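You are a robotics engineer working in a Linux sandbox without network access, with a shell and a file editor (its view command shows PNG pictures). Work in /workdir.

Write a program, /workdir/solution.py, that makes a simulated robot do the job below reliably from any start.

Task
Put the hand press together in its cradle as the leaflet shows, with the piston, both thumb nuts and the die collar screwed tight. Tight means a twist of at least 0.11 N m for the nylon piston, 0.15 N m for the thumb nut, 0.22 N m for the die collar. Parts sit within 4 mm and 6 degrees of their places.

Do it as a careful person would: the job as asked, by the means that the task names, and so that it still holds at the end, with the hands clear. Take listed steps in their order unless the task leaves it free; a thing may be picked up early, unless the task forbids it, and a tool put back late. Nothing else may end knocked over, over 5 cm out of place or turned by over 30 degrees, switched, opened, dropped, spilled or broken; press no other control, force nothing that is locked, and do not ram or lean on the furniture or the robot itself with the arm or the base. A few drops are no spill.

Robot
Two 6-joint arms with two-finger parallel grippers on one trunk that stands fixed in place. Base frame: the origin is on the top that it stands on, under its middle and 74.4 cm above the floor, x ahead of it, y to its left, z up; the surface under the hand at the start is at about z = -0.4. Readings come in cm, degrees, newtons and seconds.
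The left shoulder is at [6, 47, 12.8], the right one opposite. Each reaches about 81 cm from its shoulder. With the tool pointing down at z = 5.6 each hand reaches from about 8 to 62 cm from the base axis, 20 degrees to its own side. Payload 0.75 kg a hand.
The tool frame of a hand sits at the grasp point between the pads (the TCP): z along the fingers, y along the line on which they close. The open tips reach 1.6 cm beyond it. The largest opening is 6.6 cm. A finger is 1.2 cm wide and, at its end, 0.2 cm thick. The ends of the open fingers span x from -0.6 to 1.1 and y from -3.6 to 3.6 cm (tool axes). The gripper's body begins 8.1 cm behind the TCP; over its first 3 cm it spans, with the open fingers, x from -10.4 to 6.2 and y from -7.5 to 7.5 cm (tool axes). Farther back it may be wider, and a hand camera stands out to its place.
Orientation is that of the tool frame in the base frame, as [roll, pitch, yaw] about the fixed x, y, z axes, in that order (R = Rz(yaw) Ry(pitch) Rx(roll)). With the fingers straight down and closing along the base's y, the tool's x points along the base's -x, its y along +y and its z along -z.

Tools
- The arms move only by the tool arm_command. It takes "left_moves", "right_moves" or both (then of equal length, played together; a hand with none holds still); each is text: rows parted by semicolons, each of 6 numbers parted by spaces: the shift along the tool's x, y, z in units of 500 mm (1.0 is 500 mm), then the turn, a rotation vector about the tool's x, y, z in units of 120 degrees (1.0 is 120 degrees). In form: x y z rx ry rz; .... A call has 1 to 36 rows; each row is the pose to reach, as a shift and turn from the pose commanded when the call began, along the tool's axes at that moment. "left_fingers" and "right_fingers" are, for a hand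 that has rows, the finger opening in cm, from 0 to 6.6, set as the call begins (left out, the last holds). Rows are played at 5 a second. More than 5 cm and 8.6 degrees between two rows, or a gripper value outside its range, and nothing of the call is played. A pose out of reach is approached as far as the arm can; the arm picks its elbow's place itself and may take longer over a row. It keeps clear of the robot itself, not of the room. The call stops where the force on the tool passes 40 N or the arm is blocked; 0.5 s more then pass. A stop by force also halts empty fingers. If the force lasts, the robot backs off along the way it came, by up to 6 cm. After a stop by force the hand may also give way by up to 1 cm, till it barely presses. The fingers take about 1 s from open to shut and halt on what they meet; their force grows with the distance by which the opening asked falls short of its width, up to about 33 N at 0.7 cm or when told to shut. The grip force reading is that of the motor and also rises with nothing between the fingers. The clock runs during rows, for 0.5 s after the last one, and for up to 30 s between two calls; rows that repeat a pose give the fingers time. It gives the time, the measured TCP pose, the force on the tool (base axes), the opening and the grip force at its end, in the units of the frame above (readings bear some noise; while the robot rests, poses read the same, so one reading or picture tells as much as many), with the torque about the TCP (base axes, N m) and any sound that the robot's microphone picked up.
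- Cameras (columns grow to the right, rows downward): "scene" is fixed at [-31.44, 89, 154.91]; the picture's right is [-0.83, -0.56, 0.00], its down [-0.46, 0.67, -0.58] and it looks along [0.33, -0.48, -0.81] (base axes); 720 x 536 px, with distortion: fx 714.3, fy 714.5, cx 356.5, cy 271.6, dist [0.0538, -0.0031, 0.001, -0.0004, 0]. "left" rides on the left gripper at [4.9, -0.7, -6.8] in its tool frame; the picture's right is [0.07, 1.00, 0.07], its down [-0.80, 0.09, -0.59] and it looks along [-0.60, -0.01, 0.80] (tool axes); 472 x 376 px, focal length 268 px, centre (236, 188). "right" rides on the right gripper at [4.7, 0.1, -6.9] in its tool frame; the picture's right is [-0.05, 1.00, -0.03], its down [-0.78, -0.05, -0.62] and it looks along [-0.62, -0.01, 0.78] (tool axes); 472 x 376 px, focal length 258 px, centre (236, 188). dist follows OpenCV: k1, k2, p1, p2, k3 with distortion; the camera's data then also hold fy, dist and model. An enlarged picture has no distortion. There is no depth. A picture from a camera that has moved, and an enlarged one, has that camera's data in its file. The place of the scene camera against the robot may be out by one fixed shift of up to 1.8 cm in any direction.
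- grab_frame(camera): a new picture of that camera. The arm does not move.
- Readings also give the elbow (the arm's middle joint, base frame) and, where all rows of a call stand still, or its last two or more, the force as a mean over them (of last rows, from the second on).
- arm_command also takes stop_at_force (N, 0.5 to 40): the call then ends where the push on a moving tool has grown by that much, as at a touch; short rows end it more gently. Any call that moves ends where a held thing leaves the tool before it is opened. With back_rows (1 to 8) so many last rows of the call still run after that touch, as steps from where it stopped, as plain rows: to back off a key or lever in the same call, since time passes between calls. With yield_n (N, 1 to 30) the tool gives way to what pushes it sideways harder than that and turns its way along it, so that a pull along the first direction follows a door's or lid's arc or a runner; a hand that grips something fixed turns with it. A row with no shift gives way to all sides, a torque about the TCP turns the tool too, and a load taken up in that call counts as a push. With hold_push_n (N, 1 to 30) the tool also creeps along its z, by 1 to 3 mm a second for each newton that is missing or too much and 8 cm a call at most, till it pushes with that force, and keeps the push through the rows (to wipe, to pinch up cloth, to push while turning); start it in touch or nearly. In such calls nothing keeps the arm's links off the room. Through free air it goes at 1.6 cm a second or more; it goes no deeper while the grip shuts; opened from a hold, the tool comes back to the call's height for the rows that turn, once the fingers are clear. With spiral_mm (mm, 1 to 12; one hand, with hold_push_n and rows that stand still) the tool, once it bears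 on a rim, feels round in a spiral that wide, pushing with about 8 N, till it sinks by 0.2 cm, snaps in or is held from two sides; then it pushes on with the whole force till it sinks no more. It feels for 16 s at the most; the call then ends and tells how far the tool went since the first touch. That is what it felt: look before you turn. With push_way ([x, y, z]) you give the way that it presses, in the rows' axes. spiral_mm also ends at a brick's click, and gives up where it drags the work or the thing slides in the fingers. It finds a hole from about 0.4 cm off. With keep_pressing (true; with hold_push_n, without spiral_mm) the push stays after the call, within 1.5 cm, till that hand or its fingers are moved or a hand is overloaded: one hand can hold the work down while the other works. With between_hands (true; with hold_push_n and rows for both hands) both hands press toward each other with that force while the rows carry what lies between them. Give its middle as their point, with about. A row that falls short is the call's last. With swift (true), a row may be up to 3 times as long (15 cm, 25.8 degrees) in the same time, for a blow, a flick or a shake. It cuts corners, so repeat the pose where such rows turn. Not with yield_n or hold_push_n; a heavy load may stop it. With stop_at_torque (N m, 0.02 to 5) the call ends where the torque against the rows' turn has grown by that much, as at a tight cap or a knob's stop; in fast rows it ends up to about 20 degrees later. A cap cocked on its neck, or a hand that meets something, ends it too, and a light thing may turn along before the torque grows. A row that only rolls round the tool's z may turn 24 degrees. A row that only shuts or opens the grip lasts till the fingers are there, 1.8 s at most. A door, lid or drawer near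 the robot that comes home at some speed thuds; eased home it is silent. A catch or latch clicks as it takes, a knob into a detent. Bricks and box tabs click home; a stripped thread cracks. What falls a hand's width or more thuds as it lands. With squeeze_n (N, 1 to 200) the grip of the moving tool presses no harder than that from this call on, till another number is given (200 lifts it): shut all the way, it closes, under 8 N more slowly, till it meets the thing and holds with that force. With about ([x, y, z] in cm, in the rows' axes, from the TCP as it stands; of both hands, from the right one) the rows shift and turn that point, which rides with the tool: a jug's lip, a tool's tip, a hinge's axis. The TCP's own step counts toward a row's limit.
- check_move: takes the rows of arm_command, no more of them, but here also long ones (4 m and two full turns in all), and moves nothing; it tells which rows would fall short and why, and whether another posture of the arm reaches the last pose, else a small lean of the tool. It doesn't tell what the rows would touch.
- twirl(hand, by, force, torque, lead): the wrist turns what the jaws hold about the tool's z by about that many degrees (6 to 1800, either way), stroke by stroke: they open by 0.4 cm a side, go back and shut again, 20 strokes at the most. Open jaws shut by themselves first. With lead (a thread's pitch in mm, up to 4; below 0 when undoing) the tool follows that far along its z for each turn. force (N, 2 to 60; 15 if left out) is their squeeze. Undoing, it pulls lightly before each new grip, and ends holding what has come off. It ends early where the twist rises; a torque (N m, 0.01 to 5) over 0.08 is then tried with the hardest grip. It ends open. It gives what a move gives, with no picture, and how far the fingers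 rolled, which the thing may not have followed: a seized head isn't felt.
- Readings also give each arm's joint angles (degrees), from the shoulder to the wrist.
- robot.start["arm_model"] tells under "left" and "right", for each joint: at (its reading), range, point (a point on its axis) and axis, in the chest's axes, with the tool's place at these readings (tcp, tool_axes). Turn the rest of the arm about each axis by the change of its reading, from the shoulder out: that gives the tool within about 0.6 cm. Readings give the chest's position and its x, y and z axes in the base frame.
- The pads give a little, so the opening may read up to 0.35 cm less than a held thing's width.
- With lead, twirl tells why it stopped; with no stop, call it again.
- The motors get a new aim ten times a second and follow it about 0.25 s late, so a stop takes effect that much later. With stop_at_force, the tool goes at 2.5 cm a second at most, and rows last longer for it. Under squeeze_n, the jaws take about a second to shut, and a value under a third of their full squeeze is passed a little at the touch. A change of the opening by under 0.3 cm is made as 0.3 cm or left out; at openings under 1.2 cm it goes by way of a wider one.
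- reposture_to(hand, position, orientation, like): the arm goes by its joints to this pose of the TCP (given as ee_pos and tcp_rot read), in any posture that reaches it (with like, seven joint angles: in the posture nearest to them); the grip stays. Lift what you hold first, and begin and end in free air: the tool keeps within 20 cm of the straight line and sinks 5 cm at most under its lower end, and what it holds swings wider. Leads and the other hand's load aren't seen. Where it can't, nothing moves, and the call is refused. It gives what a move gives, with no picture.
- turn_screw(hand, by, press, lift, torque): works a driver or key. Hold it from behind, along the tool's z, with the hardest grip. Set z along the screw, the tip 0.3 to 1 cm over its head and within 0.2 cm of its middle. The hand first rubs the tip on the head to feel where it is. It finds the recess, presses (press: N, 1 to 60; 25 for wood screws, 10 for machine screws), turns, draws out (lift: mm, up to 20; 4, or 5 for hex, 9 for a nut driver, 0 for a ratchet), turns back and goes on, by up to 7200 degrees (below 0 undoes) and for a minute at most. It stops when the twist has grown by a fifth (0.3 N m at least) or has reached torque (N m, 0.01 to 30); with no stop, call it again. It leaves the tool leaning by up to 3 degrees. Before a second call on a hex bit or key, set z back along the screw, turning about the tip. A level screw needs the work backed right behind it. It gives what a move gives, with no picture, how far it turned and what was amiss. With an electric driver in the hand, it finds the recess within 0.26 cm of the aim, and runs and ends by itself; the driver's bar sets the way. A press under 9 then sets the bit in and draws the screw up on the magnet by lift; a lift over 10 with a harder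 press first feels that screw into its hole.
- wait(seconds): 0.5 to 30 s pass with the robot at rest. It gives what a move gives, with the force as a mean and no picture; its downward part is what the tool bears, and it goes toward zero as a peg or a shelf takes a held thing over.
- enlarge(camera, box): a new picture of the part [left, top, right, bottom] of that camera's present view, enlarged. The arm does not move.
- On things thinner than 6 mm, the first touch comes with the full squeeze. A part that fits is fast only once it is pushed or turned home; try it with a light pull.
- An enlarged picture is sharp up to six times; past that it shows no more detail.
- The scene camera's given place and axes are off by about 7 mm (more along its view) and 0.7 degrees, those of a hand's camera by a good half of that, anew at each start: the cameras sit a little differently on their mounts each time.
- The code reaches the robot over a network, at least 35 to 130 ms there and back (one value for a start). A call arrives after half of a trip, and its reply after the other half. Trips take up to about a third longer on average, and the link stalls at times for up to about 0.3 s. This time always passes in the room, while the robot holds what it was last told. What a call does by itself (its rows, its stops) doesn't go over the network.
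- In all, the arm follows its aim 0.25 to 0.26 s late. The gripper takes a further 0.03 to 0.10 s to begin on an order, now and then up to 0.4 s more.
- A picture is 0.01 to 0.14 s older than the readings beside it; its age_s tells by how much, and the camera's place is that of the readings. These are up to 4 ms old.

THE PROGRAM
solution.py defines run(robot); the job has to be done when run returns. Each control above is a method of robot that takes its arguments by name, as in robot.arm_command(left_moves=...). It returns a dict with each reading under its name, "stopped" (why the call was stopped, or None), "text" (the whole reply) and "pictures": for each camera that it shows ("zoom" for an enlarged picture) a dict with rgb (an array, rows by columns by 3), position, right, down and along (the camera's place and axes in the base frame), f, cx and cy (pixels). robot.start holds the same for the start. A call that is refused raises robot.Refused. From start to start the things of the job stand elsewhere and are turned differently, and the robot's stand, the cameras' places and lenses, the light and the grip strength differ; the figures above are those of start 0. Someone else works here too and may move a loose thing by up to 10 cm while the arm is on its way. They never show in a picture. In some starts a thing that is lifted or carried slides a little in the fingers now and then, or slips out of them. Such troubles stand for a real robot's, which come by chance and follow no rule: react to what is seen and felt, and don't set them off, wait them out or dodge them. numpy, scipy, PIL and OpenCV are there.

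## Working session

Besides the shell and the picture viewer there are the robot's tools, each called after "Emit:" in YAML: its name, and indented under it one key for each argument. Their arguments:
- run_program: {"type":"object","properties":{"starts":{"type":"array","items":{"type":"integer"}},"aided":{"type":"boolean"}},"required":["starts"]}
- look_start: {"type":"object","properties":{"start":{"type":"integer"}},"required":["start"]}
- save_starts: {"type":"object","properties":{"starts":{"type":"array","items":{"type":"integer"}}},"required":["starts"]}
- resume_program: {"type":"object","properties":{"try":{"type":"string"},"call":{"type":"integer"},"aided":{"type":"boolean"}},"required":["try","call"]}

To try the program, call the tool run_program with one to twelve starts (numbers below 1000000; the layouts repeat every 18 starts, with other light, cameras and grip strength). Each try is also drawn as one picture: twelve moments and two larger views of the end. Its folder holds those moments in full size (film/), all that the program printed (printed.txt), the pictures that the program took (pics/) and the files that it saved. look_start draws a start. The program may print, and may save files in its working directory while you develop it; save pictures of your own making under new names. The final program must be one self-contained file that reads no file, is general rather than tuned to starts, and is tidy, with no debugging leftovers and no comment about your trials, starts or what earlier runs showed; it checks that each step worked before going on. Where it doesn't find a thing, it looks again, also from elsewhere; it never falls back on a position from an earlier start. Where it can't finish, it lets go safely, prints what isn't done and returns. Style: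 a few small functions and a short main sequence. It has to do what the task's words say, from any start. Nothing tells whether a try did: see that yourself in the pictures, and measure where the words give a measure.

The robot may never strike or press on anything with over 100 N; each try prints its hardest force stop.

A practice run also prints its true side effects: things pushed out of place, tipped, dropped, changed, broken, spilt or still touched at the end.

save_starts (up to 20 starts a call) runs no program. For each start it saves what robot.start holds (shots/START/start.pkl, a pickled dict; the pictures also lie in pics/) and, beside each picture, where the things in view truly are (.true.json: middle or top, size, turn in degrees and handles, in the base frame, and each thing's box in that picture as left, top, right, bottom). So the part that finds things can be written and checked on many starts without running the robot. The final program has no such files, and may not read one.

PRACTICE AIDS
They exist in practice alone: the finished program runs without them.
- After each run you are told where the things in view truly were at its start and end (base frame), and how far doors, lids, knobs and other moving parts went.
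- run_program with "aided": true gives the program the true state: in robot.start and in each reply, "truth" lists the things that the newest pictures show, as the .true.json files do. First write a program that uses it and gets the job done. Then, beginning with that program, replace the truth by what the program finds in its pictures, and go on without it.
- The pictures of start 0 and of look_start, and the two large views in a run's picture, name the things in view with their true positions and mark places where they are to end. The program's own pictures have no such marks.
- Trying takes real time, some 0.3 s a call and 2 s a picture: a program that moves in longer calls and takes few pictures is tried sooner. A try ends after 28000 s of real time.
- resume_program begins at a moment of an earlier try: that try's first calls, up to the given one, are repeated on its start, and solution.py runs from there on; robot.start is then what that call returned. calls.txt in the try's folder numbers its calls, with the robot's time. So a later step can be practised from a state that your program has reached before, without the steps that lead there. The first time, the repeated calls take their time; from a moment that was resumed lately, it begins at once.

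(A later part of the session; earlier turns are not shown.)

Emit:
run_program:
  starts: [292,294,295,296,297,300,301,302,304,305,289,298]
  aided: true

```text
start 292: the program ran to its end; ended at 2501 s after 1974 calls; force stops 0; side effects: none; picture: runs/052_start292/film.png
truly, at the start (base frame, cm): pale press bar middle [22.8, 17.0, 3.2], turned 103.0 degrees; brass barrel middle [43.5, -46.8, 3.8], turned -25.0 degrees; dark press bar middle [33.6, 19.2, 2.6], turned 107.0 degrees; steel die middle [50.2, -51.9, 1.5], turned 25.0 degrees; nylon piston middle [34.8, -55.8, 2.1], turned 0.0 degrees; thumb nut middle [42.7, -36.8, 0.7], turned -74.0 degrees; thumb nut middle [40.2, -55.9, 1.5], turned -118.0 degrees; die collar middle [55.6, -56.7, 1.5], turned -145.0 degrees; press cradle middle [30.8, -20.8, 4.4], turned -75.0 degrees; ribbed bar board middle [27.7, 18.1, 1.0], turned -77.0 degrees; brass parts board middle [42.7, -55.4, 1.1], turned -45.0 degrees
truly, at the end (base frame, cm): pale press bar middle [30.8, -20.8, 5.3], turned 104.0 degrees; brass barrel middle [30.9, -20.8, 9.7], turned 104.0 degrees; dark press bar middle [30.8, -20.8, 7.6], turned 104.0 degrees; steel die middle [30.9, -20.8, 12.9], turned 100.0 degrees; thumb nut middle [32.0, -25.5, 8.9], turned -141.0 degrees; thumb nut middle [29.7, -16.1, 8.9], turned -92.0 degrees; die collar middle [30.9, -20.8, 12.6], turned 90.0 degrees; brass parts board middle [42.7, -55.4, 1.1], turned -45.0 degrees; press cradle middle [30.8, -20.8, 4.4], turned -75.0 degrees; ribbed bar board middle [27.7, 18.1, 1.0], turned -77.0 degrees
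1973 The press is put together.
1974 end real 4800 cpu 101 rss 440

start 294: the program ran to its end; ended at 2131 s after 1912 calls; force stops 1, the hardest at 43 N; side effects: none; picture: runs/052_start294/film.png
truly, at the start (base frame, cm): pale press bar middle [20.8, 16.0, 2.5], turned 126.0 degrees; brass barrel middle [40.6, -40.2, 3.0], turned -109.0 degrees; dark press bar middle [29.8, 22.5, 1.9], turned -54.0 degrees; steel die middle [32.1, -38.7, 0.6], turned 43.0 degrees; nylon piston middle [34.7, -53.9, 0.9], turned 121.0 degrees; thumb nut middle [49.5, -35.4, 0.6], turned 123.0 degrees; thumb nut middle [37.3, -61.4, -0.2], turned -77.0 degrees; die collar middle [45.0, -55.3, 0.7], turned 39.0 degrees; brass parts board middle [42.6, -45.6, 0.2], turned -80.0 degrees; press cradle middle [29.9, -17.3, 3.6], turned -80.0 degrees; hand press leaflet middle [61.5, -15.2, 12.4], turned -81.0 degrees; ribbed bar board middle [24.9, 19.0, 0.2], turned -54.0 degrees
truly, at the end (base frame, cm): pale press bar middle [29.9, -17.1, 4.5], turned 100.0 degrees; brass barrel middle [29.9, -17.1, 8.9], turned -80.0 degrees; dark press bar middle [29.9, -17.0, 6.8], turned -80.0 degrees; steel die middle [32.1, -38.6, 0.6], turned 43.0 degrees; nylon piston middle [29.9, -17.1, 7.8], turned 11.0 degrees; thumb nut middle [49.5, -35.4, 0.6], turned 123.0 degrees; thumb nut middle [37.3, -61.4, -0.2], turned -77.0 degrees; die collar middle [44.9, -55.3, 0.7], turned 39.0 degrees; press cradle middle [29.9, -17.3, 3.6], turned -80.0 degrees; hand press leaflet middle [61.5, -15.2, 12.4], turned -81.0 degrees; brass parts board middle [42.6, -45.5, 0.2], turned -80.0 degrees; ribbed bar board middle [24.9, 19.0, 0.2], turned -54.0 degrees
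845 dark bar: the right arm was stopped: stopped in row 7 (right hand): the held thing left the tool; the commanded pose is now the me
921 dark bar: the dark bar was not where it was expected
1091 dark bar: the right arm was stopped: stopped in row 2 (right hand): the force on the tool passed its limit at 43 N (the readings a
1158 dark bar: the dark bar was not where it was expected
1342 dark bar: the dark bar was not where it was expected
1409 dark bar: the dark bar was not where it was expected
1594 dark bar: the dark bar was not where it was expected
1661 dark bar: the dark bar was not where it was expected
1845 dark bar: the dark bar was not where it was expected
1912 dark bar: the dark bar was not where it was expected
1912 DEV ABORT
1912 end real 4193 cpu 919 rss 438

start 295: the program ran to its end; ended at 2819 s after 2190 calls; force stops 0; side effects: none; picture: runs/052_start295/film.png
truly, at the start (base frame, cm): pale press bar middle [30.0, 40.1, 3.4], turned 91.0 degrees; brass barrel middle [40.1, -19.6, 3.9], turned -90.0 degrees; dark press bar middle [39.0, 38.4, 2.7], turned -99.0 degrees; steel die middle [35.1, -41.3, 1.6], turned -177.0 degrees; nylon piston middle [46.5, -29.3, 2.2], turned -106.0 degrees; thumb nut middle [48.4, -35.3, 1.6], turned 176.0 degrees; thumb nut middle [45.6, -38.9, 1.6], turned 7.0 degrees; die collar middle [48.1, -42.8, 1.6], turned 48.0 degrees; press cradle middle [29.3, -1.8, 4.7], turned -89.0 degrees; ribbed bar board middle [34.0, 39.3, 1.0], turned -99.0 degrees; brass parts board middle [38.7, -34.0, 1.2], turned -78.0 degrees; hand press leaflet middle [61.0, 1.7, 13.3], turned -85.0 degrees
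truly, at the end (base frame, cm): pale press bar middle [29.3, -1.9, 5.6], turned 91.0 degrees; brass barrel middle [29.3, -2.0, 10.3], turned 92.0 degrees; dark press bar middle [29.3, -2.0, 8.1], turned -89.0 degrees; steel die middle [29.3, -2.1, 13.7], turned -141.0 degrees; thumb nut middle [29.1, 3.1, 9.5], turned 78.0 degrees; thumb nut middle [29.5, -7.1, 9.5], turned 110.0 degrees; die collar middle [29.3, -2.0, 13.4], turned -58.0 degrees; ribbed bar board middle [34.0, 39.3, 1.0], turned -99.0 degrees; brass parts board middle [38.5, -34.1, 1.2], turned -79.0 degrees
893 nut: the right arm was stopped: stopped in row 6 (right hand): the held thing left the tool; the commanded pose is now the measure
1688 nut: the nut is not between the fingers
1839 die: the die sits too awkwardly in the hand
1924 die: the die was not where it was expected
2189 The press is put together.
2190 end real 5187 cpu 118 rss 438

start 296: the program ran to its end; ended at 3061 s after 2423 calls; force stops 0; side effects: none; picture: runs/052_start296/film.png
truly, at the start (base frame, cm): pale press bar middle [26.6, 45.6, 3.2], turned 80.0 degrees; brass barrel middle [39.6, -19.6, 3.9], turned 116.0 degrees; dark press bar middle [39.1, 42.0, 2.6], turned 102.0 degrees; steel die middle [44.8, -14.1, 1.2], turned 140.0 degrees; nylon piston middle [25.6, -37.3, 1.3], turned -79.0 degrees; thumb nut middle [29.2, -15.6, 1.5], turned 170.0 degrees; thumb nut middle [32.1, -25.6, 1.5], turned -47.0 degrees; die collar middle [31.0, -36.0, 0.8], turned 103.0 degrees; press cradle middle [25.0, 8.2, 4.6], turned -87.0 degrees; hand press leaflet middle [57.6, 3.4, 13.3], turned -90.0 degrees; brass parts board middle [34.4, -21.8, 1.1], turned -87.0 degrees; ribbed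 bar board middle [32.1, 43.9, 1.0], turned -91.0 degrees
truly, at the end (base frame, cm): pale press bar middle [25.0, 8.0, 5.4], turned -87.0 degrees; brass barrel middle [25.0, 8.0, 9.9], turned 92.0 degrees; dark press bar middle [25.0, 8.0, 7.8], turned 93.0 degrees; steel die middle [25.1, 8.0, 13.2], turned 58.0 degrees; thumb nut middle [25.2, 3.0, 9.1], turned -27.0 degrees; thumb nut middle [24.9, 12.9, 9.1], turned 173.0 degrees; die collar middle [25.0, 8.0, 12.9], turned 44.0 degrees; ribbed bar board middle [32.1, 43.9, 1.0], turned -91.0 degrees; brass parts board middle [33.9, -22.2, 1.1], turned -87.0 degrees; press cradle middle [25.0, 8.2, 4.6], turned -87.0 degrees
2421 The press is put together.
2423 end real 5325 cpu 148 rss 438

start 297: the program ran to its end; ended at 1985 s after 1857 calls; force stops 1, the hardest at 41 N; side effects: none; picture: runs/052_start297/film.png
truly, at the start (base frame, cm): pale press bar middle [23.4, 40.1, 2.5], turned 99.0 degrees; brass barrel middle [38.7, -32.4, 3.1], turned 172.0 degrees; dark press bar middle [31.7, 39.4, 1.9], turned 103.0 degrees; steel die middle [24.2, -22.4, 0.7], turned 66.0 degrees; nylon piston middle [29.6, -39.5, 1.4], turned 18.0 degrees; thumb nut middle [17.3, -22.5, 0.0], turned 92.0 degrees; thumb nut middle [36.7, -38.0, 0.7], turned 140.0 degrees; die collar middle [39.0, -24.8, 0.8], turned 35.0 degrees; brass parts board middle [29.7, -29.3, 0.3], turned -94.0 degrees; press cradle middle [23.3, 3.6, 3.8], turned -93.0 degrees; hand press leaflet middle [56.2, 1.4, 12.5], turned -99.0 degrees; ribbed bar board middle [28.5, 39.9, 0.2], turned -92.0 degrees
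truly, at the end (base frame, cm): pale press bar middle [23.3, 3.5, 4.7], turned -94.0 degrees; brass barrel middle [23.3, 3.4, 9.2], turned -95.0 degrees; dark press bar middle [23.3, 3.3, 7.1], turned 87.0 degrees; steel die middle [24.2, -22.4, 0.7], turned 66.0 degrees; nylon piston middle [23.3, 3.5, 8.1], turned -124.0 degrees; thumb nut middle [17.3, -22.5, 0.0], turned 92.0 degrees; thumb nut middle [36.7, -38.0, 0.7], turned 140.0 degrees; die collar middle [39.0, -24.8, 0.8], turned 35.0 degrees; ribbed bar board middle [28.5, 39.9, 0.2], turned -92.0 degrees; brass parts board middle [29.7, -29.3, 0.4], turned -94.0 degrees
965 dark bar: the left arm was stopped: stopped in row 2 (left hand): the force on the tool passed its limit at 41 N (the readings are
1035 dark bar: the dark bar was not where it was expected
1216 dark bar: the dark bar was not where it was expected
1282 dark bar: the dark bar was not where it was expected
1463 dark bar: the dark bar was not where it was expected
1530 dark bar: the dark bar was not where it was expected
1548 dark bar: the barrel was not where it was expected
1585 dark bar: the barrel was not where it was expected
1621 dark bar: the barrel was not where it was expected
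1657 dark bar: the barrel was not where it was expected
1693 dark bar: the barrel was not where it was expected
1729 dark bar: the barrel was not where it was expected
1765 dark bar: the barrel was not where it was expected
1801 dark bar: the barrel was not where it was expected
1837 dark bar: the barrel was not where it was expected
1855 Stopped, as the dark bar could not be fitted. Not fitted: dark bar, collar, nut, nut, die.
1857 end real 4042 cpu 714 rss 437

start 300: the program ran to its end; ended at 2644 s after 2093 calls; force stops 0; side effects: none; picture: runs/052_start300/film.png
truly, at the start (base frame, cm): pale press bar middle [26.5, 42.9, 3.2], turned -103.0 degrees; brass barrel middle [45.9, -25.6, 3.7], turned 96.0 degrees; dark press bar middle [37.6, 40.9, 2.6], turned 73.0 degrees; steel die middle [30.3, -21.2, 1.3], turned -36.0 degrees; nylon piston middle [26.0, -31.4, 1.6], turned -142.0 degrees; thumb nut middle [28.7, -24.4, 1.3], turned -19.0 degrees; thumb nut middle [37.8, -40.9, 1.3], turned 124.0 degrees; die collar middle [28.8, -44.6, 1.0], turned 64.0 degrees; press cradle middle [32.9, 1.7, 4.4], turned -107.0 degrees; brass parts board middle [36.6, -31.6, 0.9], turned -91.0 degrees; ribbed bar board middle [31.3, 41.8, 0.9], turned -103.0 degrees; hand press leaflet middle [61.1, 5.2, 13.0], turned -91.0 degrees
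truly, at the end (base frame, cm): pale press bar middle [32.9, 1.6, 5.2], turned -107.0 degrees; brass barrel middle [32.8, 1.5, 9.7], turned -107.0 degrees; dark press bar middle [32.8, 1.5, 7.6], turned -107.0 degrees; steel die middle [32.8, 1.5, 13.1], turned -109.0 degrees; thumb nut middle [31.4, -3.2, 9.0], turned -106.0 degrees; thumb nut middle [34.2, 6.3, 9.0], turned 68.0 degrees; die collar middle [32.8, 1.5, 12.7], turned 99.0 degrees; ribbed bar board middle [31.3, 41.8, 0.9], turned -103.0 degrees; brass parts board middle [36.6, -31.6, 0.9], turned -91.0 degrees
1396 nut: the nut was not where it was expected
2091 The press is put together.
2093 end real 4891 cpu 120 rss 438

start 301: the program ran to its end; ended at 2822 s after 2184 calls; force stops 0; side effects: none; picture: runs/052_start301/film.png
truly, at the start (base frame, cm): pale press bar middle [36.6, 40.7, 3.2], turned -111.0 degrees; brass barrel middle [41.4, -23.0, 3.7], turned -89.0 degrees; dark press bar middle [45.7, 40.3, 2.6], turned 84.0 degrees; steel die middle [19.2, -28.2, 0.7], turned 73.0 degrees; nylon piston middle [33.0, -18.1, 2.0], turned -144.0 degrees; thumb nut middle [24.2, -20.9, 1.4], turned -156.0 degrees; thumb nut middle [18.0, -36.9, 0.7], turned 151.0 degrees; die collar middle [28.4, -33.6, 1.5], turned 108.0 degrees; press cradle middle [33.6, 3.3, 4.4], turned -124.0 degrees; brass parts board middle [31.9, -27.3, 1.1], turned -96.0 degrees; hand press leaflet middle [59.2, -3.6, 13.2], turned -101.0 degrees; ribbed bar board middle [40.8, 40.7, 1.0], turned -96.0 degrees
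truly, at the end (base frame, cm): pale press bar middle [33.6, 3.3, 5.2], turned 56.0 degrees; brass barrel middle [33.6, 3.3, 9.6], turned 57.0 degrees; dark press bar middle [33.6, 3.3, 7.5], turned -124.0 degrees; steel die middle [33.7, 3.3, 12.8], turned 92.0 degrees; thumb nut middle [31.0, -0.8, 8.8], turned -174.0 degrees; thumb nut middle [36.3, 7.3, 8.8], turned -42.0 degrees; die collar middle [33.6, 3.3, 12.5], turned -43.0 degrees; ribbed bar board middle [40.8, 40.7, 1.0], turned -96.0 degrees; brass parts board middle [31.9, -27.3, 1.1], turned -96.0 degrees
2182 The press is put together.
2184 end real 4854 cpu 128 rss 438

start 302: the program ran to its end; ended at 2288 s after 1914 calls; force stops 0; side effects: none; picture: runs/052_start302/film.png
truly, at the start (base frame, cm): pale press bar middle [15.5, 21.0, 2.5], turned 101.0 degrees; brass barrel middle [44.5, -38.6, 3.3], turned 102.0 degrees; dark press bar middle [24.0, 22.7, 1.9], turned 98.0 degrees; steel die middle [39.5, -54.9, 0.9], turned -54.0 degrees; nylon piston middle [43.6, -50.3, 1.6], turned -122.0 degrees; thumb nut middle [32.2, -56.8, 0.9], turned -126.0 degrees; thumb nut middle [32.6, -36.6, 0.9], turned -5.0 degrees; die collar middle [23.9, -36.6, 0.6], turned -58.0 degrees; press cradle middle [25.4, -14.9, 4.0], turned -79.0 degrees; hand press leaflet middle [54.4, -6.5, 12.6], turned -79.0 degrees; brass parts board middle [36.4, -46.0, 0.5], turned -77.0 degrees; ribbed bar board middle [19.1, 21.7, 0.3], turned -79.0 degrees
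truly, at the end (base frame, cm): pale press bar middle [25.4, -15.0, 4.8], turned -79.0 degrees; brass barrel middle [25.4, -15.1, 9.4], turned 99.0 degrees; dark press bar middle [25.4, -15.1, 7.2], turned -80.0 degrees; steel die middle [25.4, -15.0, 12.7], turned 15.0 degrees; thumb nut middle [26.2, -20.0, 8.6], turned -30.0 degrees; thumb nut middle [24.6, -10.1, 8.6], turned 154.0 degrees; die collar middle [25.4, -15.1, 12.4], turned 57.0 degrees; brass parts board middle [36.4, -46.0, 0.5], turned -77.0 degrees; ribbed bar board middle [19.1, 21.7, 0.3], turned -79.0 degrees; press cradle middle [25.4, -14.9, 4.0], turned -79.0 degrees
1912 The press is put together.
1914 end real 3900 cpu 104 rss 438

start 304: the program ran to its end; ended at 2733 s after 2150 calls; force stops 0; side effects: none; picture: runs/052_start304/film.png
truly, at the start (base frame, cm): pale press bar middle [28.3, 48.1, 2.8], turned -122.0 degrees; brass barrel middle [36.2, -19.5, 3.4], turned -157.0 degrees; dark press bar middle [37.5, 43.9, 2.2], turned -124.0 degrees; steel die middle [29.4, -14.3, 1.1], turned -55.0 degrees; nylon piston middle [19.9, -30.1, 1.7], turned 72.0 degrees; thumb nut middle [25.5, -46.4, 0.4], turned -1.0 degrees; thumb nut middle [19.6, -16.8, 1.1], turned 64.0 degrees; die collar middle [16.7, -38.3, 0.4], turned 9.0 degrees; press cradle middle [28.3, 6.6, 4.1], turned -97.0 degrees; ribbed bar board middle [32.9, 46.0, 0.6], turned -115.0 degrees; hand press leaflet middle [58.2, -0.5, 12.9], turned -91.0 degrees; brass parts board middle [28.4, -24.6, 0.7], turned -93.0 degrees
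truly, at the end (base frame, cm): pale press bar middle [28.3, 6.8, 4.9], turned 83.0 degrees; brass barrel middle [28.4, 6.8, 9.3], turned 82.0 degrees; dark press bar middle [28.4, 6.8, 7.2], turned 83.0 degrees; steel die middle [28.3, 6.8, 12.5], turned 89.0 degrees; thumb nut middle [29.1, 11.6, 8.5], turned 13.0 degrees; thumb nut middle [27.7, 2.0, 8.5], turned 11.0 degrees; die collar middle [28.4, 6.8, 12.2], turned 37.0 degrees; ribbed bar board middle [32.9, 46.0, 0.6], turned -115.0 degrees; brass parts board middle [28.3, -24.8, 0.7], turned -94.0 degrees
1859 collar: the collar has moved
1903 collar: the collar was not where it was expected
2148 The press is put together.
2150 end real 4791 cpu 123 rss 438

start 305: the program ran to its end; ended at 3325 s after 2479 calls; force stops 0; side effects: none; picture: runs/052_start305/film.png
truly, at the start (base frame, cm): pale press bar middle [33.5, 44.6, 2.5], turned -75.0 degrees; brass barrel middle [32.9, -17.4, 3.2], turned 46.0 degrees; dark press bar middle [42.0, 47.0, 1.9], turned 88.0 degrees; steel die middle [17.3, -31.4, 0.8], turned 93.0 degrees; nylon piston middle [31.2, -33.8, 1.4], turned 80.0 degrees; thumb nut middle [23.0, -21.4, 0.8], turned 178.0 degrees; thumb nut middle [13.3, -13.4, 0.0], turned -81.0 degrees; die collar middle [23.5, -33.1, 0.8], turned -106.0 degrees; press cradle middle [27.0, 8.6, 3.9], turned -115.0 degrees; hand press leaflet middle [54.5, -5.0, 12.5], turned -104.0 degrees; ribbed bar board middle [37.7, 45.6, 0.3], turned -89.0 degrees; brass parts board middle [23.4, -24.5, 0.4], turned -98.0 degrees
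truly, at the end (base frame, cm): pale press bar middle [27.1, 8.7, 4.8], turned -115.0 degrees; brass barrel middle [27.1, 8.8, 9.4], turned 64.0 degrees; dark press bar middle [27.1, 8.8, 7.2], turned -115.0 degrees; steel die middle [27.1, 8.8, 12.8], turned 68.0 degrees; thumb nut middle [29.3, 13.3, 8.6], turned 19.0 degrees; thumb nut middle [24.8, 4.2, 8.6], turned 113.0 degrees; die collar middle [27.1, 8.8, 12.4], turned 134.0 degrees; ribbed bar board middle [37.7, 45.6, 0.3], turned -89.0 degrees; brass parts board middle [23.4, -24.6, 0.4], turned -99.0 degrees; press cradle middle [27.0, 8.6, 3.9], turned -115.0 degrees
2477 The press is put together.
2479 end real 5512 cpu 163 rss 437

start 289: the program ran to its end; ended at 1687 s after 1382 calls; force stops 0; side effects: none; picture: runs/052_start289/film.png
truly, at the start (base frame, cm): pale press bar middle [30.8, 41.9, 3.0], turned 75.0 degrees; brass barrel middle [37.7, -17.8, 4.1], turned 38.0 degrees; dark press bar middle [40.7, 35.6, 2.4], turned 77.0 degrees; steel die middle [25.2, -34.8, 1.5], turned 40.0 degrees; nylon piston middle [31.3, -35.2, 2.2], turned -142.0 degrees; thumb nut middle [20.8, -24.5, 1.5], turned 76.0 degrees; thumb nut middle [19.1, -34.0, 1.5], turned 139.0 degrees; die collar middle [38.8, -35.4, 1.4], turned 57.0 degrees; ribbed bar board middle [36.4, 39.1, 0.8], turned -116.0 degrees; press cradle middle [26.0, 4.4, 4.8], turned -98.0 degrees; brass parts board middle [28.4, -28.3, 1.1], turned -98.0 degrees; hand press leaflet middle [59.5, 3.4, 13.1], turned -101.0 degrees
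truly, at the end (base frame, cm): pale press bar middle [26.0, 4.2, 5.7], turned 82.0 degrees; brass barrel middle [26.0, 4.2, 10.5], turned 81.0 degrees; dark press bar middle [26.0, 4.1, 8.3], turned 82.0 degrees; steel die middle [25.2, -34.8, 1.5], turned 40.0 degrees; nylon piston middle [26.0, 4.2, 9.3], turned -109.0 degrees; thumb nut middle [13.6, -0.9, 0.9], turned -58.0 degrees; die collar middle [38.8, -35.4, 1.4], turned 57.0 degrees; press cradle middle [26.0, 4.3, 4.8], turned -98.0 degrees; ribbed bar board middle [36.4, 39.1, 0.8], turned -116.0 degrees; brass parts board middle [28.4, -28.3, 1.1], turned -98.0 degrees
1244 nut: the left arm was stopped: stopped in row 3 (left hand): the held thing left the tool; the commanded pose is now the measured 
1315 nut: the nut was not where it was expected
1328 nut: there is no way to take hold of the nut
1336 nut: there is no way to take hold of the nut
1346 nut: there is no way to take hold of the nut
1354 nut: there is no way to take hold of the nut
1364 nut: there is no way to take hold of the nut
1372 nut: there is no way to take hold of the nut
1382 nut: there is no way to take hold of the nut
1382 DEV ABORT
1382 end real 2618 cpu 136 rss 439

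start 298: the program ran to its end; ended at 2702 s after 2201 calls; force stops 0; side effects: none; picture: runs/052_start298/film.png
truly, at the start (base frame, cm): pale press bar middle [26.2, 51.2, 2.8], turned 92.0 degrees; brass barrel middle [41.5, -8.7, 3.3], turned 88.0 degrees; dark press bar middle [37.6, 51.2, 2.2], turned 95.0 degrees; steel die middle [40.7, -20.9, 0.9], turned 177.0 degrees; nylon piston middle [49.3, -28.4, 1.2], turned -41.0 degrees; thumb nut middle [27.4, -31.7, 0.2], turned -124.0 degrees; thumb nut middle [50.6, -20.8, 0.4], turned 92.0 degrees; die collar middle [42.5, -28.5, 1.0], turned -128.0 degrees; press cradle middle [29.4, 11.4, 3.9], turned -87.0 degrees; brass parts board middle [39.1, -19.6, 0.6], turned -89.0 degrees; hand press leaflet middle [62.6, 8.9, 12.7], turned -81.0 degrees; ribbed bar board middle [32.6, 51.4, 0.5], turned -89.0 degrees
truly, at the end (base frame, cm): pale press bar middle [29.4, 11.5, 4.8], turned -87.0 degrees; brass barrel middle [29.4, 11.6, 9.2], turned 93.0 degrees; dark press bar middle [29.4, 11.6, 7.1], turned 93.0 degrees; steel die middle [29.4, 11.6, 12.5], turned -124.0 degrees; thumb nut middle [29.1, 16.5, 8.5], turned 172.0 degrees; thumb nut middle [29.6, 6.7, 8.5], turned 44.0 degrees; die collar middle [29.4, 11.6, 12.2], turned 149.0 degrees; ribbed bar board middle [32.6, 51.4, 0.5], turned -89.0 degrees; brass parts board middle [39.1, -19.6, 0.6], turned -89.0 degrees; press cradle middle [29.4, 11.4, 3.9], turned -87.0 degrees; pink food colour bottle middle [51.4, -72.6, 40.1], turned -87.0 degrees; lid middle [51.4, -72.6, 44.5], turned -87.0 degrees
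933 nut: the nut was not where it was expected
2199 The press is put together.
2201 end real 4385 cpu 124 rss 438
```

```bash
cd /workdir && ls && wc -l src/* && cat /tmp/fuzz_big.txt | tail -30 && cat /tmp/flip2.txt | tail -30; ps aux | grep python | head
```

```text
build.py
dev
ed.py
exp
mk.sh
pics
runs
shots
solution.py
src
start0
truth_all.py
  101 src/10_geometry.py
  117 src/20_shapes.py
  224 src/30_arm.py
   93 src/40_calibration.py
  105 src/50_fitting.py
  116 src/55_search.py
  103 src/60_moving.py
  173 src/65_looking.py
  116 src/70_planning.py
  254 src/75_handling.py
  157 src/80_assembly.py
 1559 total
L0 t1837 c987+10 cpu38 L: ok
L1 t2380 c1281+6 cpu59  @ ok
L2 t1726 c954+0 cpu39  @p ok
L3 t2057 c1178+7 cpu43  @ ok
L4 t1766 c966+4 cpu33 L:p ok
L5 t2512 c1354+46 cpu68 L ... :pale R:pist/65 s5.5 [room 0.6 [ 45.4 -32.9   7.8]->[14.7 -3.3  7.4]] >(15,-3) L:pist R:barr >(15,-0) L:barr  @dark bar->(30,51) L:dark R:nut >(15,-0) L:nut R:nut >(15,-0) L:nut R:die >(15,-0) L:die R:coll >(15,-0) L:coll OK
L6 t1788 c991+6 cpu34 L:p ok
L7 t2216 c1185+10 cpu44   ok
L8 t2507 c1358+42 cpu60 L ok
L9 t2407 c1326+40 cpu65 L ok
L10 t2052 c1114+46 cpu55  ok
L11 t2175 c1184+8 cpu50   ok
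L12 t2052 c1111+36 cpu53  ok
L13 t2049 c1078+34 cpu51  ok
L14 t2045 c1141+9 cpu41 L ok
L15 t1995 c1123+4 cpu33 L ok
L16 t1973 c1061+42 cpu46  ok
L17 t2442 c1313+49 cpu53  ok
L0 t2246 c1204+18 cpu38 L:pale R:pist/45 s3.9 >(15,-27) R:pist R:barr L:dark R:nut/140 s6.2 >(15,-27)t90 R:nut/55 >(15,-0) L:nut R:nut/140 s6.2 >(15,-27)t90 R:nut/55 >(15,-21) R:nut R:die/140 s3.9 >(15,-27)t90 R:die/35 s4.4 >(15,-21) R:die R:coll/145 s6.2 >(15,-27)t90 R:coll/35 s3.6 >(15,-21) R:coll s3.3 OK
L2 t2237 c1235+43 cpu38 L:pale >(15,-12) R:pale s5.4 R:pist/55 >(24,-42) R:pist R:barr L:dark >(15,-12) R:dark s5.4 R:nut/145 s6.5 >(18,-27)t100 R:nut/45 s8.6 >(15,-24) R:nut R:nut/140 s5.2 >(42,-24)t90 R:nut/35 s8.9 >(39,-18) R:nut R:die/140 s4.3 >(42,-24)t90 R:die/35 s5.2 >(39,-18) R:die R:coll/145 s6.3 >(24,-39)t90 R:coll/65 >(18,-30) R:coll s3.3 OK
L9 t2740 c1485+37 cpu52 L:pale R:pist/90 >(45,-42)t90 R:pist/65 >(12,-6) L:pist R:barr >(12,-0) L:barr L:dark R:nut/140 s4.9 >(12,-18)t90 R:nut/55 >(12,-9) L:nut s4.1 R:nut/140 s3.0 >(45,-42)t90 R:nut/55 >(45,-36) R:nut R:die/140 s4.5 >(12,-21)t90 R:die/45 >(12,-9) L:die s5.5 R:coll/145 s3.4 >(45,-42)t90 R:coll/55 >(12,-9) L:coll s6.1 OK
L11 t2634 c1422+35 cpu45 L:pale R:pist/55 >(18,-30) R:pist R:barr L:dark R:nut/140 s4.2 [room -0.1 [ 29.8 -21.4   9.3]->[ 30.8 -21.4   6.6]] >(18,-27)t90 R:nut/35 s7.0 >(15,-3) L:nut R:nut/140 s3.4 >(18,-30)t90 R:nut/65 >(15,-27) R:nut R:die/140 s4.6 >(18,-30)t90 R:die/35 s4.3 >(15,-24) R:die R:coll/145 s3.7 >(18,-30)t90 R:coll/35 s3.7 >(15,-24) R:coll OK
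L16 t2343 c1255+53 cpu46 L:pale R:pist/55 s3.8 >(15,-3) L:pist R:barr >(15,-0) L:barr L:dark R:nut/140 s5.3 >(12,-18)t90 R:nut/55 s3.1 >(12,-9) L:nut s4.4 R:nut/140 s6.6 >(27,-42)t90 R:nut/55 >(15,-3) L:nut R:die/140 >(15,-6)t90 R:die/65 >(12,-0) L:die R:coll/145 s8.8 >(27,-42)t90 R:coll/55 >(15,-3) L:coll s3.9 OK
L17 t2714 c1451+49 cpu61 L:pale R:pist/45 s3.4 >(33,-9) R:pist >(12,3) L:pist R:barr >(12,6) L:barr L:dark R:nut/140 s4.9 >(39,-33)t90 R:nut/35 s7.7 >(12,3) L:nut R:nut/140 s7.5 >(39,-33)t90 R:nut/35 s7.7 >(12,3) L:nut R:die/140 s4.2 >(39,-33)t90 R:die/35 s4.3 >(12,3) L:die R:coll/145 s5.7 >(39,-33)t90 R:coll/35 s3.6 >(12,3) L:coll s3.1 OK
agent    22416  0.0  0.0   4320  2668 ?        S    01:21   0:00 grep python
```

```bash
cd /workdir && cat src/75_handling.py src/80_assembly.py
```

```text
# ---------------------------------------------------------------- handling

def check_load(arm):
    """Measures how the part sits in the hand, and returns by how much that has changed, mainly sideways."""
    part = arm.load
    if arm.opening < 0.5:
        raise Trouble(f"the {part.name} is not in the {arm.side} hand")
    pad = arm.tool @ pose((PAD_X, 0, GRIPS[part.name][2]))
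    terms = [arm.view_of(part)], [0.15, 0.05, 0.1, 0.7, 4, 1, 0.001], [0.6, 0.4, 0.2, 0.15, 0.15]
    seen = fit(part, *terms, frame=pad)
    if seen.match < (0.55 if part.name in ROUND else 0.8):
        slips = [pose(turn=ry(side * angle)) for side in (1, -1) for angle in (2, 4, 8, 13, 20, 30)]
        slips += [pose(0.6 * ry(angle)[:, 0]) for angle in range(0, 360, 45)] + [pose(z * UP) for z in (1.2, 1.8)]
        seen = improved(seen, [pad @ slip @ inv(pad) @ part.pose for slip in slips], 0.08, *terms, frame=pad)
    change = norm((seen.pose - part.pose)[:3, 3] * (1, 1, 0.15))
    part.pose, part.match, arm.held = seen.pose, seen.match, inv(arm.tool) @ seen.pose
    return change


def sink(arm, depth, force=9):
    """Slowly straight down, by this much or till the tool is held up. Tells whether it got there."""
    goal, lag = arm.tool[2, 3] - depth, 0
    while (left := arm.tool[2, 3] - goal) > 0.05:
        before, step = arm.tool, np.clip(left, 0.15, 0.4 if arm.push < 7 else 0.2)
        arm.follow(line(before, raised(before, -step), 0.21))
        short = step - before[2, 3] + arm.tool[2, 3]
        lag += short
        if arm.push > (force if short > step / 2 else 34) or lag > 1 + force / 5:
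            return False
    return True


def relax(arm):
    """Takes the pressure off a tool that is held up, without lifting it."""
    for _ in range(15):
        if arm.push > 4:
            arm.move(raised(arm.tool, 0.1 + arm.push / 50), pace=0.2)


def stir(arm, radius=0.4):
    """A small spiral, out and back in, which lets a hole find the rim under it."""
    arm.follow([moved(arm.tool, radius * np.sin(np.pi * k / 32) * rz(45 * k)[:, 0]) for k in range(33)])


def home_in(arm, target, tip, tolerance=0.05):
    """Comes down to a tool pose, again and again with a corrected aim, till this point of the tool is in place."""
    start = moved(target, 2 * UP + unit(np.cross(UP, target[:3, 3] - arm.pivots[0])))
    run_up = line(target, start, 0.6)[1:] + line(start, raised(target, 1.6), 0.3) + line(raised(target, 1.6), target, 0.2)
    arm.move(raised(target, 0.6), pace=0.4)
    arm.move(raised(arm.tool, (target - arm.tool)[2, 3]), pace=0.2)
    miss = turn = np.zeros(3)
    for attempt in range(10):
        arm.follow([moved(target, 0.75 * miss, turn / 2, apply(target, tip))] + run_up)
        miss, turn = apply(arm.tool, tip) - apply(target, tip), rotvec(arm.tool @ inv(target))
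        if max(norm(miss[:2]), abs(miss[2]) / 5, abs(turn[2]) / 10) < tolerance * (1 + attempt / 10):
            return


def take_hold(bench, arm, part, grip, squeeze):
    tool, pad = part.pose @ grip, (PAD_X, 0, GRIPS[part.name][2])
    bench.grips_tried.append(tool)
    go(bench, arm, raised(tool, HOVER + 2))
    arm.grip(width(part) + 1)
    home_in(arm, raised(tool, HOVER + 0.3), pad, 0.13)
    glimpse(bench, arm, part, 0.4)
    sink(arm, (apply(arm.tool, pad) - apply(tool, pad))[2])
    miss = apply(arm.tool, pad) - apply(tool, pad)
    if norm(miss[:2]) > 0.45 or miss[2] > 0.25:
        raise Trouble(f"the fingers did not get round the {part.name}")
    relax(arm)
    arm.grip(0, squeeze)
    arm.load, arm.held = part, inv(arm.tool) @ part.pose
    arm.held[1, 3] -= (arm.held @ grip)[1, 3]


def pick(bench, arm, part, grip):
    take_hold(bench, arm, part, grip, squeeze=200)
    withdraw(bench, arm)
    check_load(arm)


def release(bench, arm):
    relax(arm)
    part, arm.load = arm.load, None
    arm.grip(max(arm.opening, width(part)) + 0.8)
    withdraw(bench, arm)


def set_down(bench, arm, taker, suits):
    """Leaves the part in the hand on the bare bench."""
    def hover(T):
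        return raised(T @ inv(arm.held), HOVER + 0.5)

    part = arm.load
    withdraw(bench, arm)
    place = free_place(bench, arm, taker, part, inv(arm.held), lambda T: suits(T) and crossing(bench, arm, hover(T)))
    if place is None:
        raise Trouble(f"there is no place for the {part.name}")
    go(bench, arm, hover(place))
    check_load(arm)
    arm.move(raised(place @ inv(arm.held), 1), pace=0.4)
    sink(arm, part.pose[2, 3] - place[2, 3] + 0.6)
    release(bench, arm)
    if tilt(place) < 45:
        upright = resting(part.name, part.size, rz(heading(part.pose[:3, 0])), bench.table).pose
        part.pose = moved(upright, part.middle * (1, 1, 0))


def lower(bench, arm, step, aside):
    """Tries to bring the part in the hand down onto its seat, and tells whether it went on."""
    seats = ranked(step.seats(), lambda seat: seat_strain(bench, arm, step, seat, inv(arm.held)))
    if not seats or abs(arm.opening - width(step.part)) > 0.55:
        raise Trouble(f"the {step.part.name} sits too awkwardly in the hand")
    aim = moved(seats[0], np.r_[aside, step.entry + 0.4])
    go(bench, arm, raised(aim @ inv(arm.held), HOVER - 0.4))
    check_load(arm)
    if step.part.match < GLIMPSED:
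        raise Trouble(f"the {step.part.name} has slid in the hand")
    glimpse(bench, arm, bench.cradle, 1)
    home_in(arm, aim @ inv(arm.held), arm.held[:3, 3])
    if check_load(arm) > 0.1:
        return False
    for height in sorted({max(step.entry - 1.5, step.rest), step.rest}, reverse=True):
        for stirs_left in (2, 1, 0):
            if sink(arm, step.height() - height + 0.15) or step.height() < height + 0.25 or not stirs_left:
                break
            stir(arm)
        check_load(arm)
        if step.height() > height + 0.35:
            return False
    return True


def skew(bench, part):
    """The turn that would bring a part level and into line with the cradle."""
    yaw = heading(part.pose[:3, 0])
    return rotvec(rz(yaw + wrapped(heading(bench.cradle.pose[:3, 0]) - yaw, 180)) @ part.pose[:3, :3].T)


def square_up(bench, arm):
    """Turns the part in the hand about its own axis into line with the cradle, and levels it."""
    for _ in range(3):
        check_load(arm)
        turn, axis = skew(bench, arm.load), arm.load.pose[:3, 3]
        rise = np.cross(np.radians(turn), arm.tool[:3, 3] - axis)[2]
        if abs(turn[2]) < 0.6 and abs(rise) < 0.25:
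            return
        arm.settle(moved(arm.tool, UP * rise, UP * turn, axis), 0.06 + arm.load.radius / 200)


def straighten(bench, arm, part, tolerance):
    """Brings the barrel, or the bar on it, into line, so that the bar will pass the studs and the cradle's posts."""
    for _ in range(3):
        options = ranked(grips(part), lambda grip: strain(bench, arm, part, part.pose, grip))
        if abs(skew(bench, part)[2]) < tolerance or not options:
            return
        take_hold(bench, arm, part, options[0], squeeze=6)
        try:
            square_up(bench, arm)
        finally:
            release(bench, arm)
        find(bench, arm, part)


def mount(bench, arm, step):
    part = step.part
    for aside in ((0, 0), (0, 0), (0.13, 0), (-0.13, 0), (0, 0.13), (0, -0.13)):
        if lower(bench, arm, step, aside):
            if step.push_fit:
                arm.grip(0, squeeze=4)
                stir(arm)
            if step.push_fit or part.name == "barrel":
                relax(arm)
                square_up(bench, arm)
            release(bench, arm)
            part.pose = min((raised(seat, step.rest) for seat in step.seats()), key=lambda T: gap(T, part.pose))
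            return
    raise Trouble(f"the {part.name} does not go on")


def press_home(bench, arm, step):
    """Pushes the bar down with a fingertip on either side of the barrel, after working it free if it is caught on a stud."""
    bar = step.part
    straighten(bench, arm, bar, 1.3)
    yaw = arm.bearing(bar.middle) + wrapped(heading(bar.pose[:3, 1]) - arm.bearing(bar.middle), 180)
    tool = pose(bar.outer((0, 0, BAR)), rz(yaw) @ DOWN) @ pose((-PAD_X, 0, -2))
    go(bench, arm, raised(tool, 2))
    home_in(arm, tool, (PAD_X, 0, 1.6), 0.08)
    for _ in range(3):
        if 1 < step.height() < 3.5 and not sink(arm, (arm.tool - tool)[2, 3] + 1.2, force=22):
            stir(arm, 1.3)
    sink(arm, (arm.tool - tool)[2, 3] + step.height() + 0.8, force=34)
    relax(arm)
    bar.pose = raised(bar.pose, np.clip((arm.tool - tool)[2, 3] + 0.4, -step.height(), 0))


def tighten(arm, enough):
    """Turns on in small steps with the hardest grip till the twist is enough, and returns the most that it felt."""
    def twist():
        arm.roll(2.9)
        return arm.twist

    idle = np.mean([twist() for _ in range(4)])
    arm.grip(0)
    twists, most = [twist() for _ in range(2)], 0
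    while len(twists) < 11 and most < enough:
        twists.append(twist())
        most = max(most, np.median(twists[-3:]) - idle)
    return most


def follow_thread(bench, arm, step, height):
    """Notes where the part stands between the open fingers, since the press may shift under the strokes."""
    part, place = step.part, GRIPS[step.part.name][1]
    part.pose = raised(step.seats()[0], max(height, 0))
    shift = glimpse(bench, arm, part, 0.7).outer(place) - part.outer(place)
    update(bench, step.base, moved(step.base.pose, shift * (1, 1, 0)))
    if norm(apply(inv(arm.tool), part.outer(place))[:2]) > 0.6:
        raise Trouble(f"the {part.name} is not between the fingers")
    return part.outer(place)


def screw(bench, arm, step):
    """Runs the part down its thread stroke by stroke till it resists, then tightens it."""
    part, (_, place, depth) = step.part, GRIPS[step.part.name]
    height, clear, centre = step.height(), width(part) + 0.8, part.outer(place)
    first, last, depth = -155, 155, depth - 0.5
    if step.aside:
        # Beside the barrel, the fingers have room only while the gap between them faces it.
        first, last = wrapped(arm.bearing(centre) - heading(step.base.middle - centre), 180) + np.array([-35, 35])
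        depth += 0.45
    tool = pose(centre + UP * depth, rz(arm.bearing(centre) - first) @ DOWN)
    go(bench, arm, raised(tool, 5.5))
    arm.grip(clear)
    home_in(arm, raised(tool, 3.8), UP, 0.12)
    sink(arm, arm.tool[2, 3] - tool[2, 3])
    step.engaged, resisted, twists = True, False, [0, 0]
    while height > -0.5 and len(twists) < 14:
        tool[:3, 3] = follow_thread(bench, arm, step, height) + UP * depth
        arm.roll(first - arm.wrist)
        arm.nudge(moved(tool, turn=UP * rotvec(arm.tool @ inv(tool))[2]))
        try:
            if resisted:
                twists.append(tighten(arm, step.torque + 0.04))
                if twists[-1] > step.torque + 0.04 or min(twists[-3:]) > step.torque:
                    return
            arm.grip(0, squeeze=180 * step.torque)
            resisted = arm.roll(last - arm.wrist, pace=10, stop_at_torque=0.06 + 0.45 * step.torque)
        finally:
            arm.grip(clear)
        height -= step.pitch * (arm.wrist - first) / 360
    raise Trouble(f"the {part.name} does not come tight")


# ---------------------------------------------------------------- the job

ATTEMPTS = 15


class Step:
    """A part and its seat on a base: `level` above the cradle's foot, and `aside` from the base's axis.

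    Coming down, the part first touches at the height `entry` above its seat and stops by itself at `rest`.
    """

    def __init__(self, cradle, part, base, level, entry, rest=0.0, aside=0.0, pitch=0.0, torque=0.0, push_fit=False):
        self.cradle, self.part, self.base, self.level, self.aside = cradle, part, base, level, aside
        self.entry, self.rest = entry * part.size, rest * part.size
        self.pitch, self.torque, self.push_fit = pitch, torque, push_fit
        self.engaged, self.attempts = False, 0

    def seats(self):
        """The seated pose, in each of the turns that come to the same."""
        level = self.cradle.outer(UP * self.level)
        mouth = self.base.outer((self.aside, 0, self.base.inner(level + UP * self.entry)[2]))
        turns = range(0, 360, 30 if self.part.name in ROUND else 180)
        return [pose(np.r_[mouth[:2], level[2]], rz(heading(self.cradle.pose[:3, 0]) + turn)) for turn in turns]

    def height(self):
        return self.part.pose[2, 3] - self.seats()[0][2, 3]

    def within(self, height):
        """Whether the part sits squarely over its seat, no higher than this."""
        T, turnable = inv(self.seats()[0]) @ self.part.pose, self.part.name in ROUND
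        in_line = turnable or abs(wrapped(heading(T[:3, 0]), 180)) < 15
        level = tilt(T) < (8 if turnable or height > 1 else 3)
        return in_line and level and norm(T[:2, 3]) < (0.8 if self.engaged else 0.5) and -0.35 < T[2, 3] < height

    def begun(self):
        if self.engaged and norm((self.part.pose - self.seats()[0])[:2, 3]) < 1:
            return True
        return self.within(self.rest + 0.5 if self.pitch or self.push_fit else 0.25)


def leaflet_steps(bench):
    """The steps in the leaflet's order. The first nut is gone over again once the second has drawn the bar down."""
    cradle, dark, pale, barrel, piston, collar, *nuts, die = bench.parts
    first_nut, second_nut = (Step(cradle, nut, barrel, 8.28, entry=1.19, rest=0.42, aside=x, pitch=0.08, torque=0.15)
                             for nut, x in zip(nuts, (STUD_X, -STUD_X)))
    return [Step(cradle, pale, cradle, 4.12, entry=4.96),
            Step(cradle, piston, pale, 5.44, entry=1.22, rest=0.42, pitch=0.11, torque=0.11),
            Step(cradle, barrel, pale, 6.75, entry=5.27),
            Step(cradle, dark, barrel, 7.08, entry=5.88, rest=5.7, push_fit=True),
            first_nut, second_nut, first_nut,
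            Step(cradle, die, barrel, 12.48, entry=0.48, rest=0.2),
            Step(cradle, collar, die, 11.98, entry=1.9, rest=0.45, pitch=0.15, torque=0.22)]


def stage(bench, arm, builder, step):
    """Sets the part where the builder can take it or, failing that, where it can be stood up."""
    part = step.part

    def suits(T):
        if tilt(T) < 45:
            return all(mounting_grip(bench, builder, step, raised(T, height)) is not None for height in (4, 0))
        grip = next(staging_grips(bench, arm, part, T), None)
        return grip is not None and tilt(resting_poses(bench, part, grip)[0][1]) < 45

    find(bench, arm, part)
    for grip in itertools.islice(staging_grips(bench, arm, part, part.pose), 6):
        if free_place(bench, arm, builder, part, grip, suits) is not None:
            pick(bench, arm, part, grip)
            set_down(bench, arm, builder, suits)
            return
    raise Trouble(f"there is no way to take hold of the {part.name}")


def fetch(bench, step):
    """Brings the part to its seat or, where no one grip does that, to a better place on the bench."""
    part, builder = step.part, builder_for(bench, step)
    hides_base = bench.on_press(part) and step.base is not bench.cradle
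    if hides_base or mounting_grip(bench, builder, step, part.pose) is None:
        stage(bench, bench.nearest_arms(part)[0], builder, step)
        return
    find(bench, builder, step.base)
    if step.push_fit:
        straighten(bench, builder, step.base, 1)
    find(bench, builder, part)
    grip = mounting_grip(bench, builder, step, part.pose)
    if grip is not None:
        pick(bench, builder, part, grip)
        mount(bench, builder, step)


def finish(bench, step):
    """Presses or screws home a part that has been begun, and tells whether it is then seen in its seat."""
    arm = min(bench.arms, key=lambda arm: norm(step.part.middle - arm.pivots[0]) - 3 * (arm is bench.active))
    find(bench, arm, step.part)
    if not (step.pitch or step.push_fit):
        return step.within(0.25)
    for leeway in (0.15, 0.25, 0.33):
        if not step.begun():
            return False
        (screw if step.pitch else press_home)(bench, arm, step)
        find(bench, arm, step.part)
        if step.within(leeway):
            return True
    if step.push_fit and step.height() > step.rest - 0.5:
        fetch(bench, step)
    return False


def empty_hands(bench):
    """Sets down whatever a hand still holds."""
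    for arm in bench.arms:
        if arm.load:
            arm.grip(0)
            if arm.opening > 0.5:
                set_down(bench, arm, arm, lambda T: True)
            else:
                arm.load.pose[2, 3] = bench.table
                release(bench, arm)


def attempt(bench, step):
    empty_hands(bench)
    if not step.begun():
        fetch(bench, step)
    if step.begun() and finish(bench, step):
        bench.press.append(step.part)
        bench.grips_tried = []


def assemble(bench, troubles):
    """Works at the first step that is not done, till there is none or one has failed too often."""
    steps = leaflet_steps(bench)
    while len(bench.press) <= len(steps):
        step = steps[len(bench.press) - 1]
        step.attempts += 1
        if step.attempts > ATTEMPTS:
            raise Trouble(f"the {step.part.name} could not be fitted")
        try:
            attempt(bench, step)
        except troubles as trouble:
            print(f"{step.part.name}: {trouble}")


def run(robot):
    bench, troubles = Bench(robot), (Trouble, robot.Refused)
    try:
        survey(bench)
        assemble(bench, troubles)
        print("The press is put together.")
    except troubles as trouble:
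        left = [part.name for part in bench.parts if part not in bench.press]
        print(f"Stopped, as {trouble}. Not fitted: {', '.join(left) or 'all parts'}.")
    for tidy_up in (empty_hands, lambda bench: bench.active and park(bench, bench.active)):
        try:
            tidy_up(bench)
        except troubles as trouble:
            print(f"While clearing the hands: {trouble}.")
```

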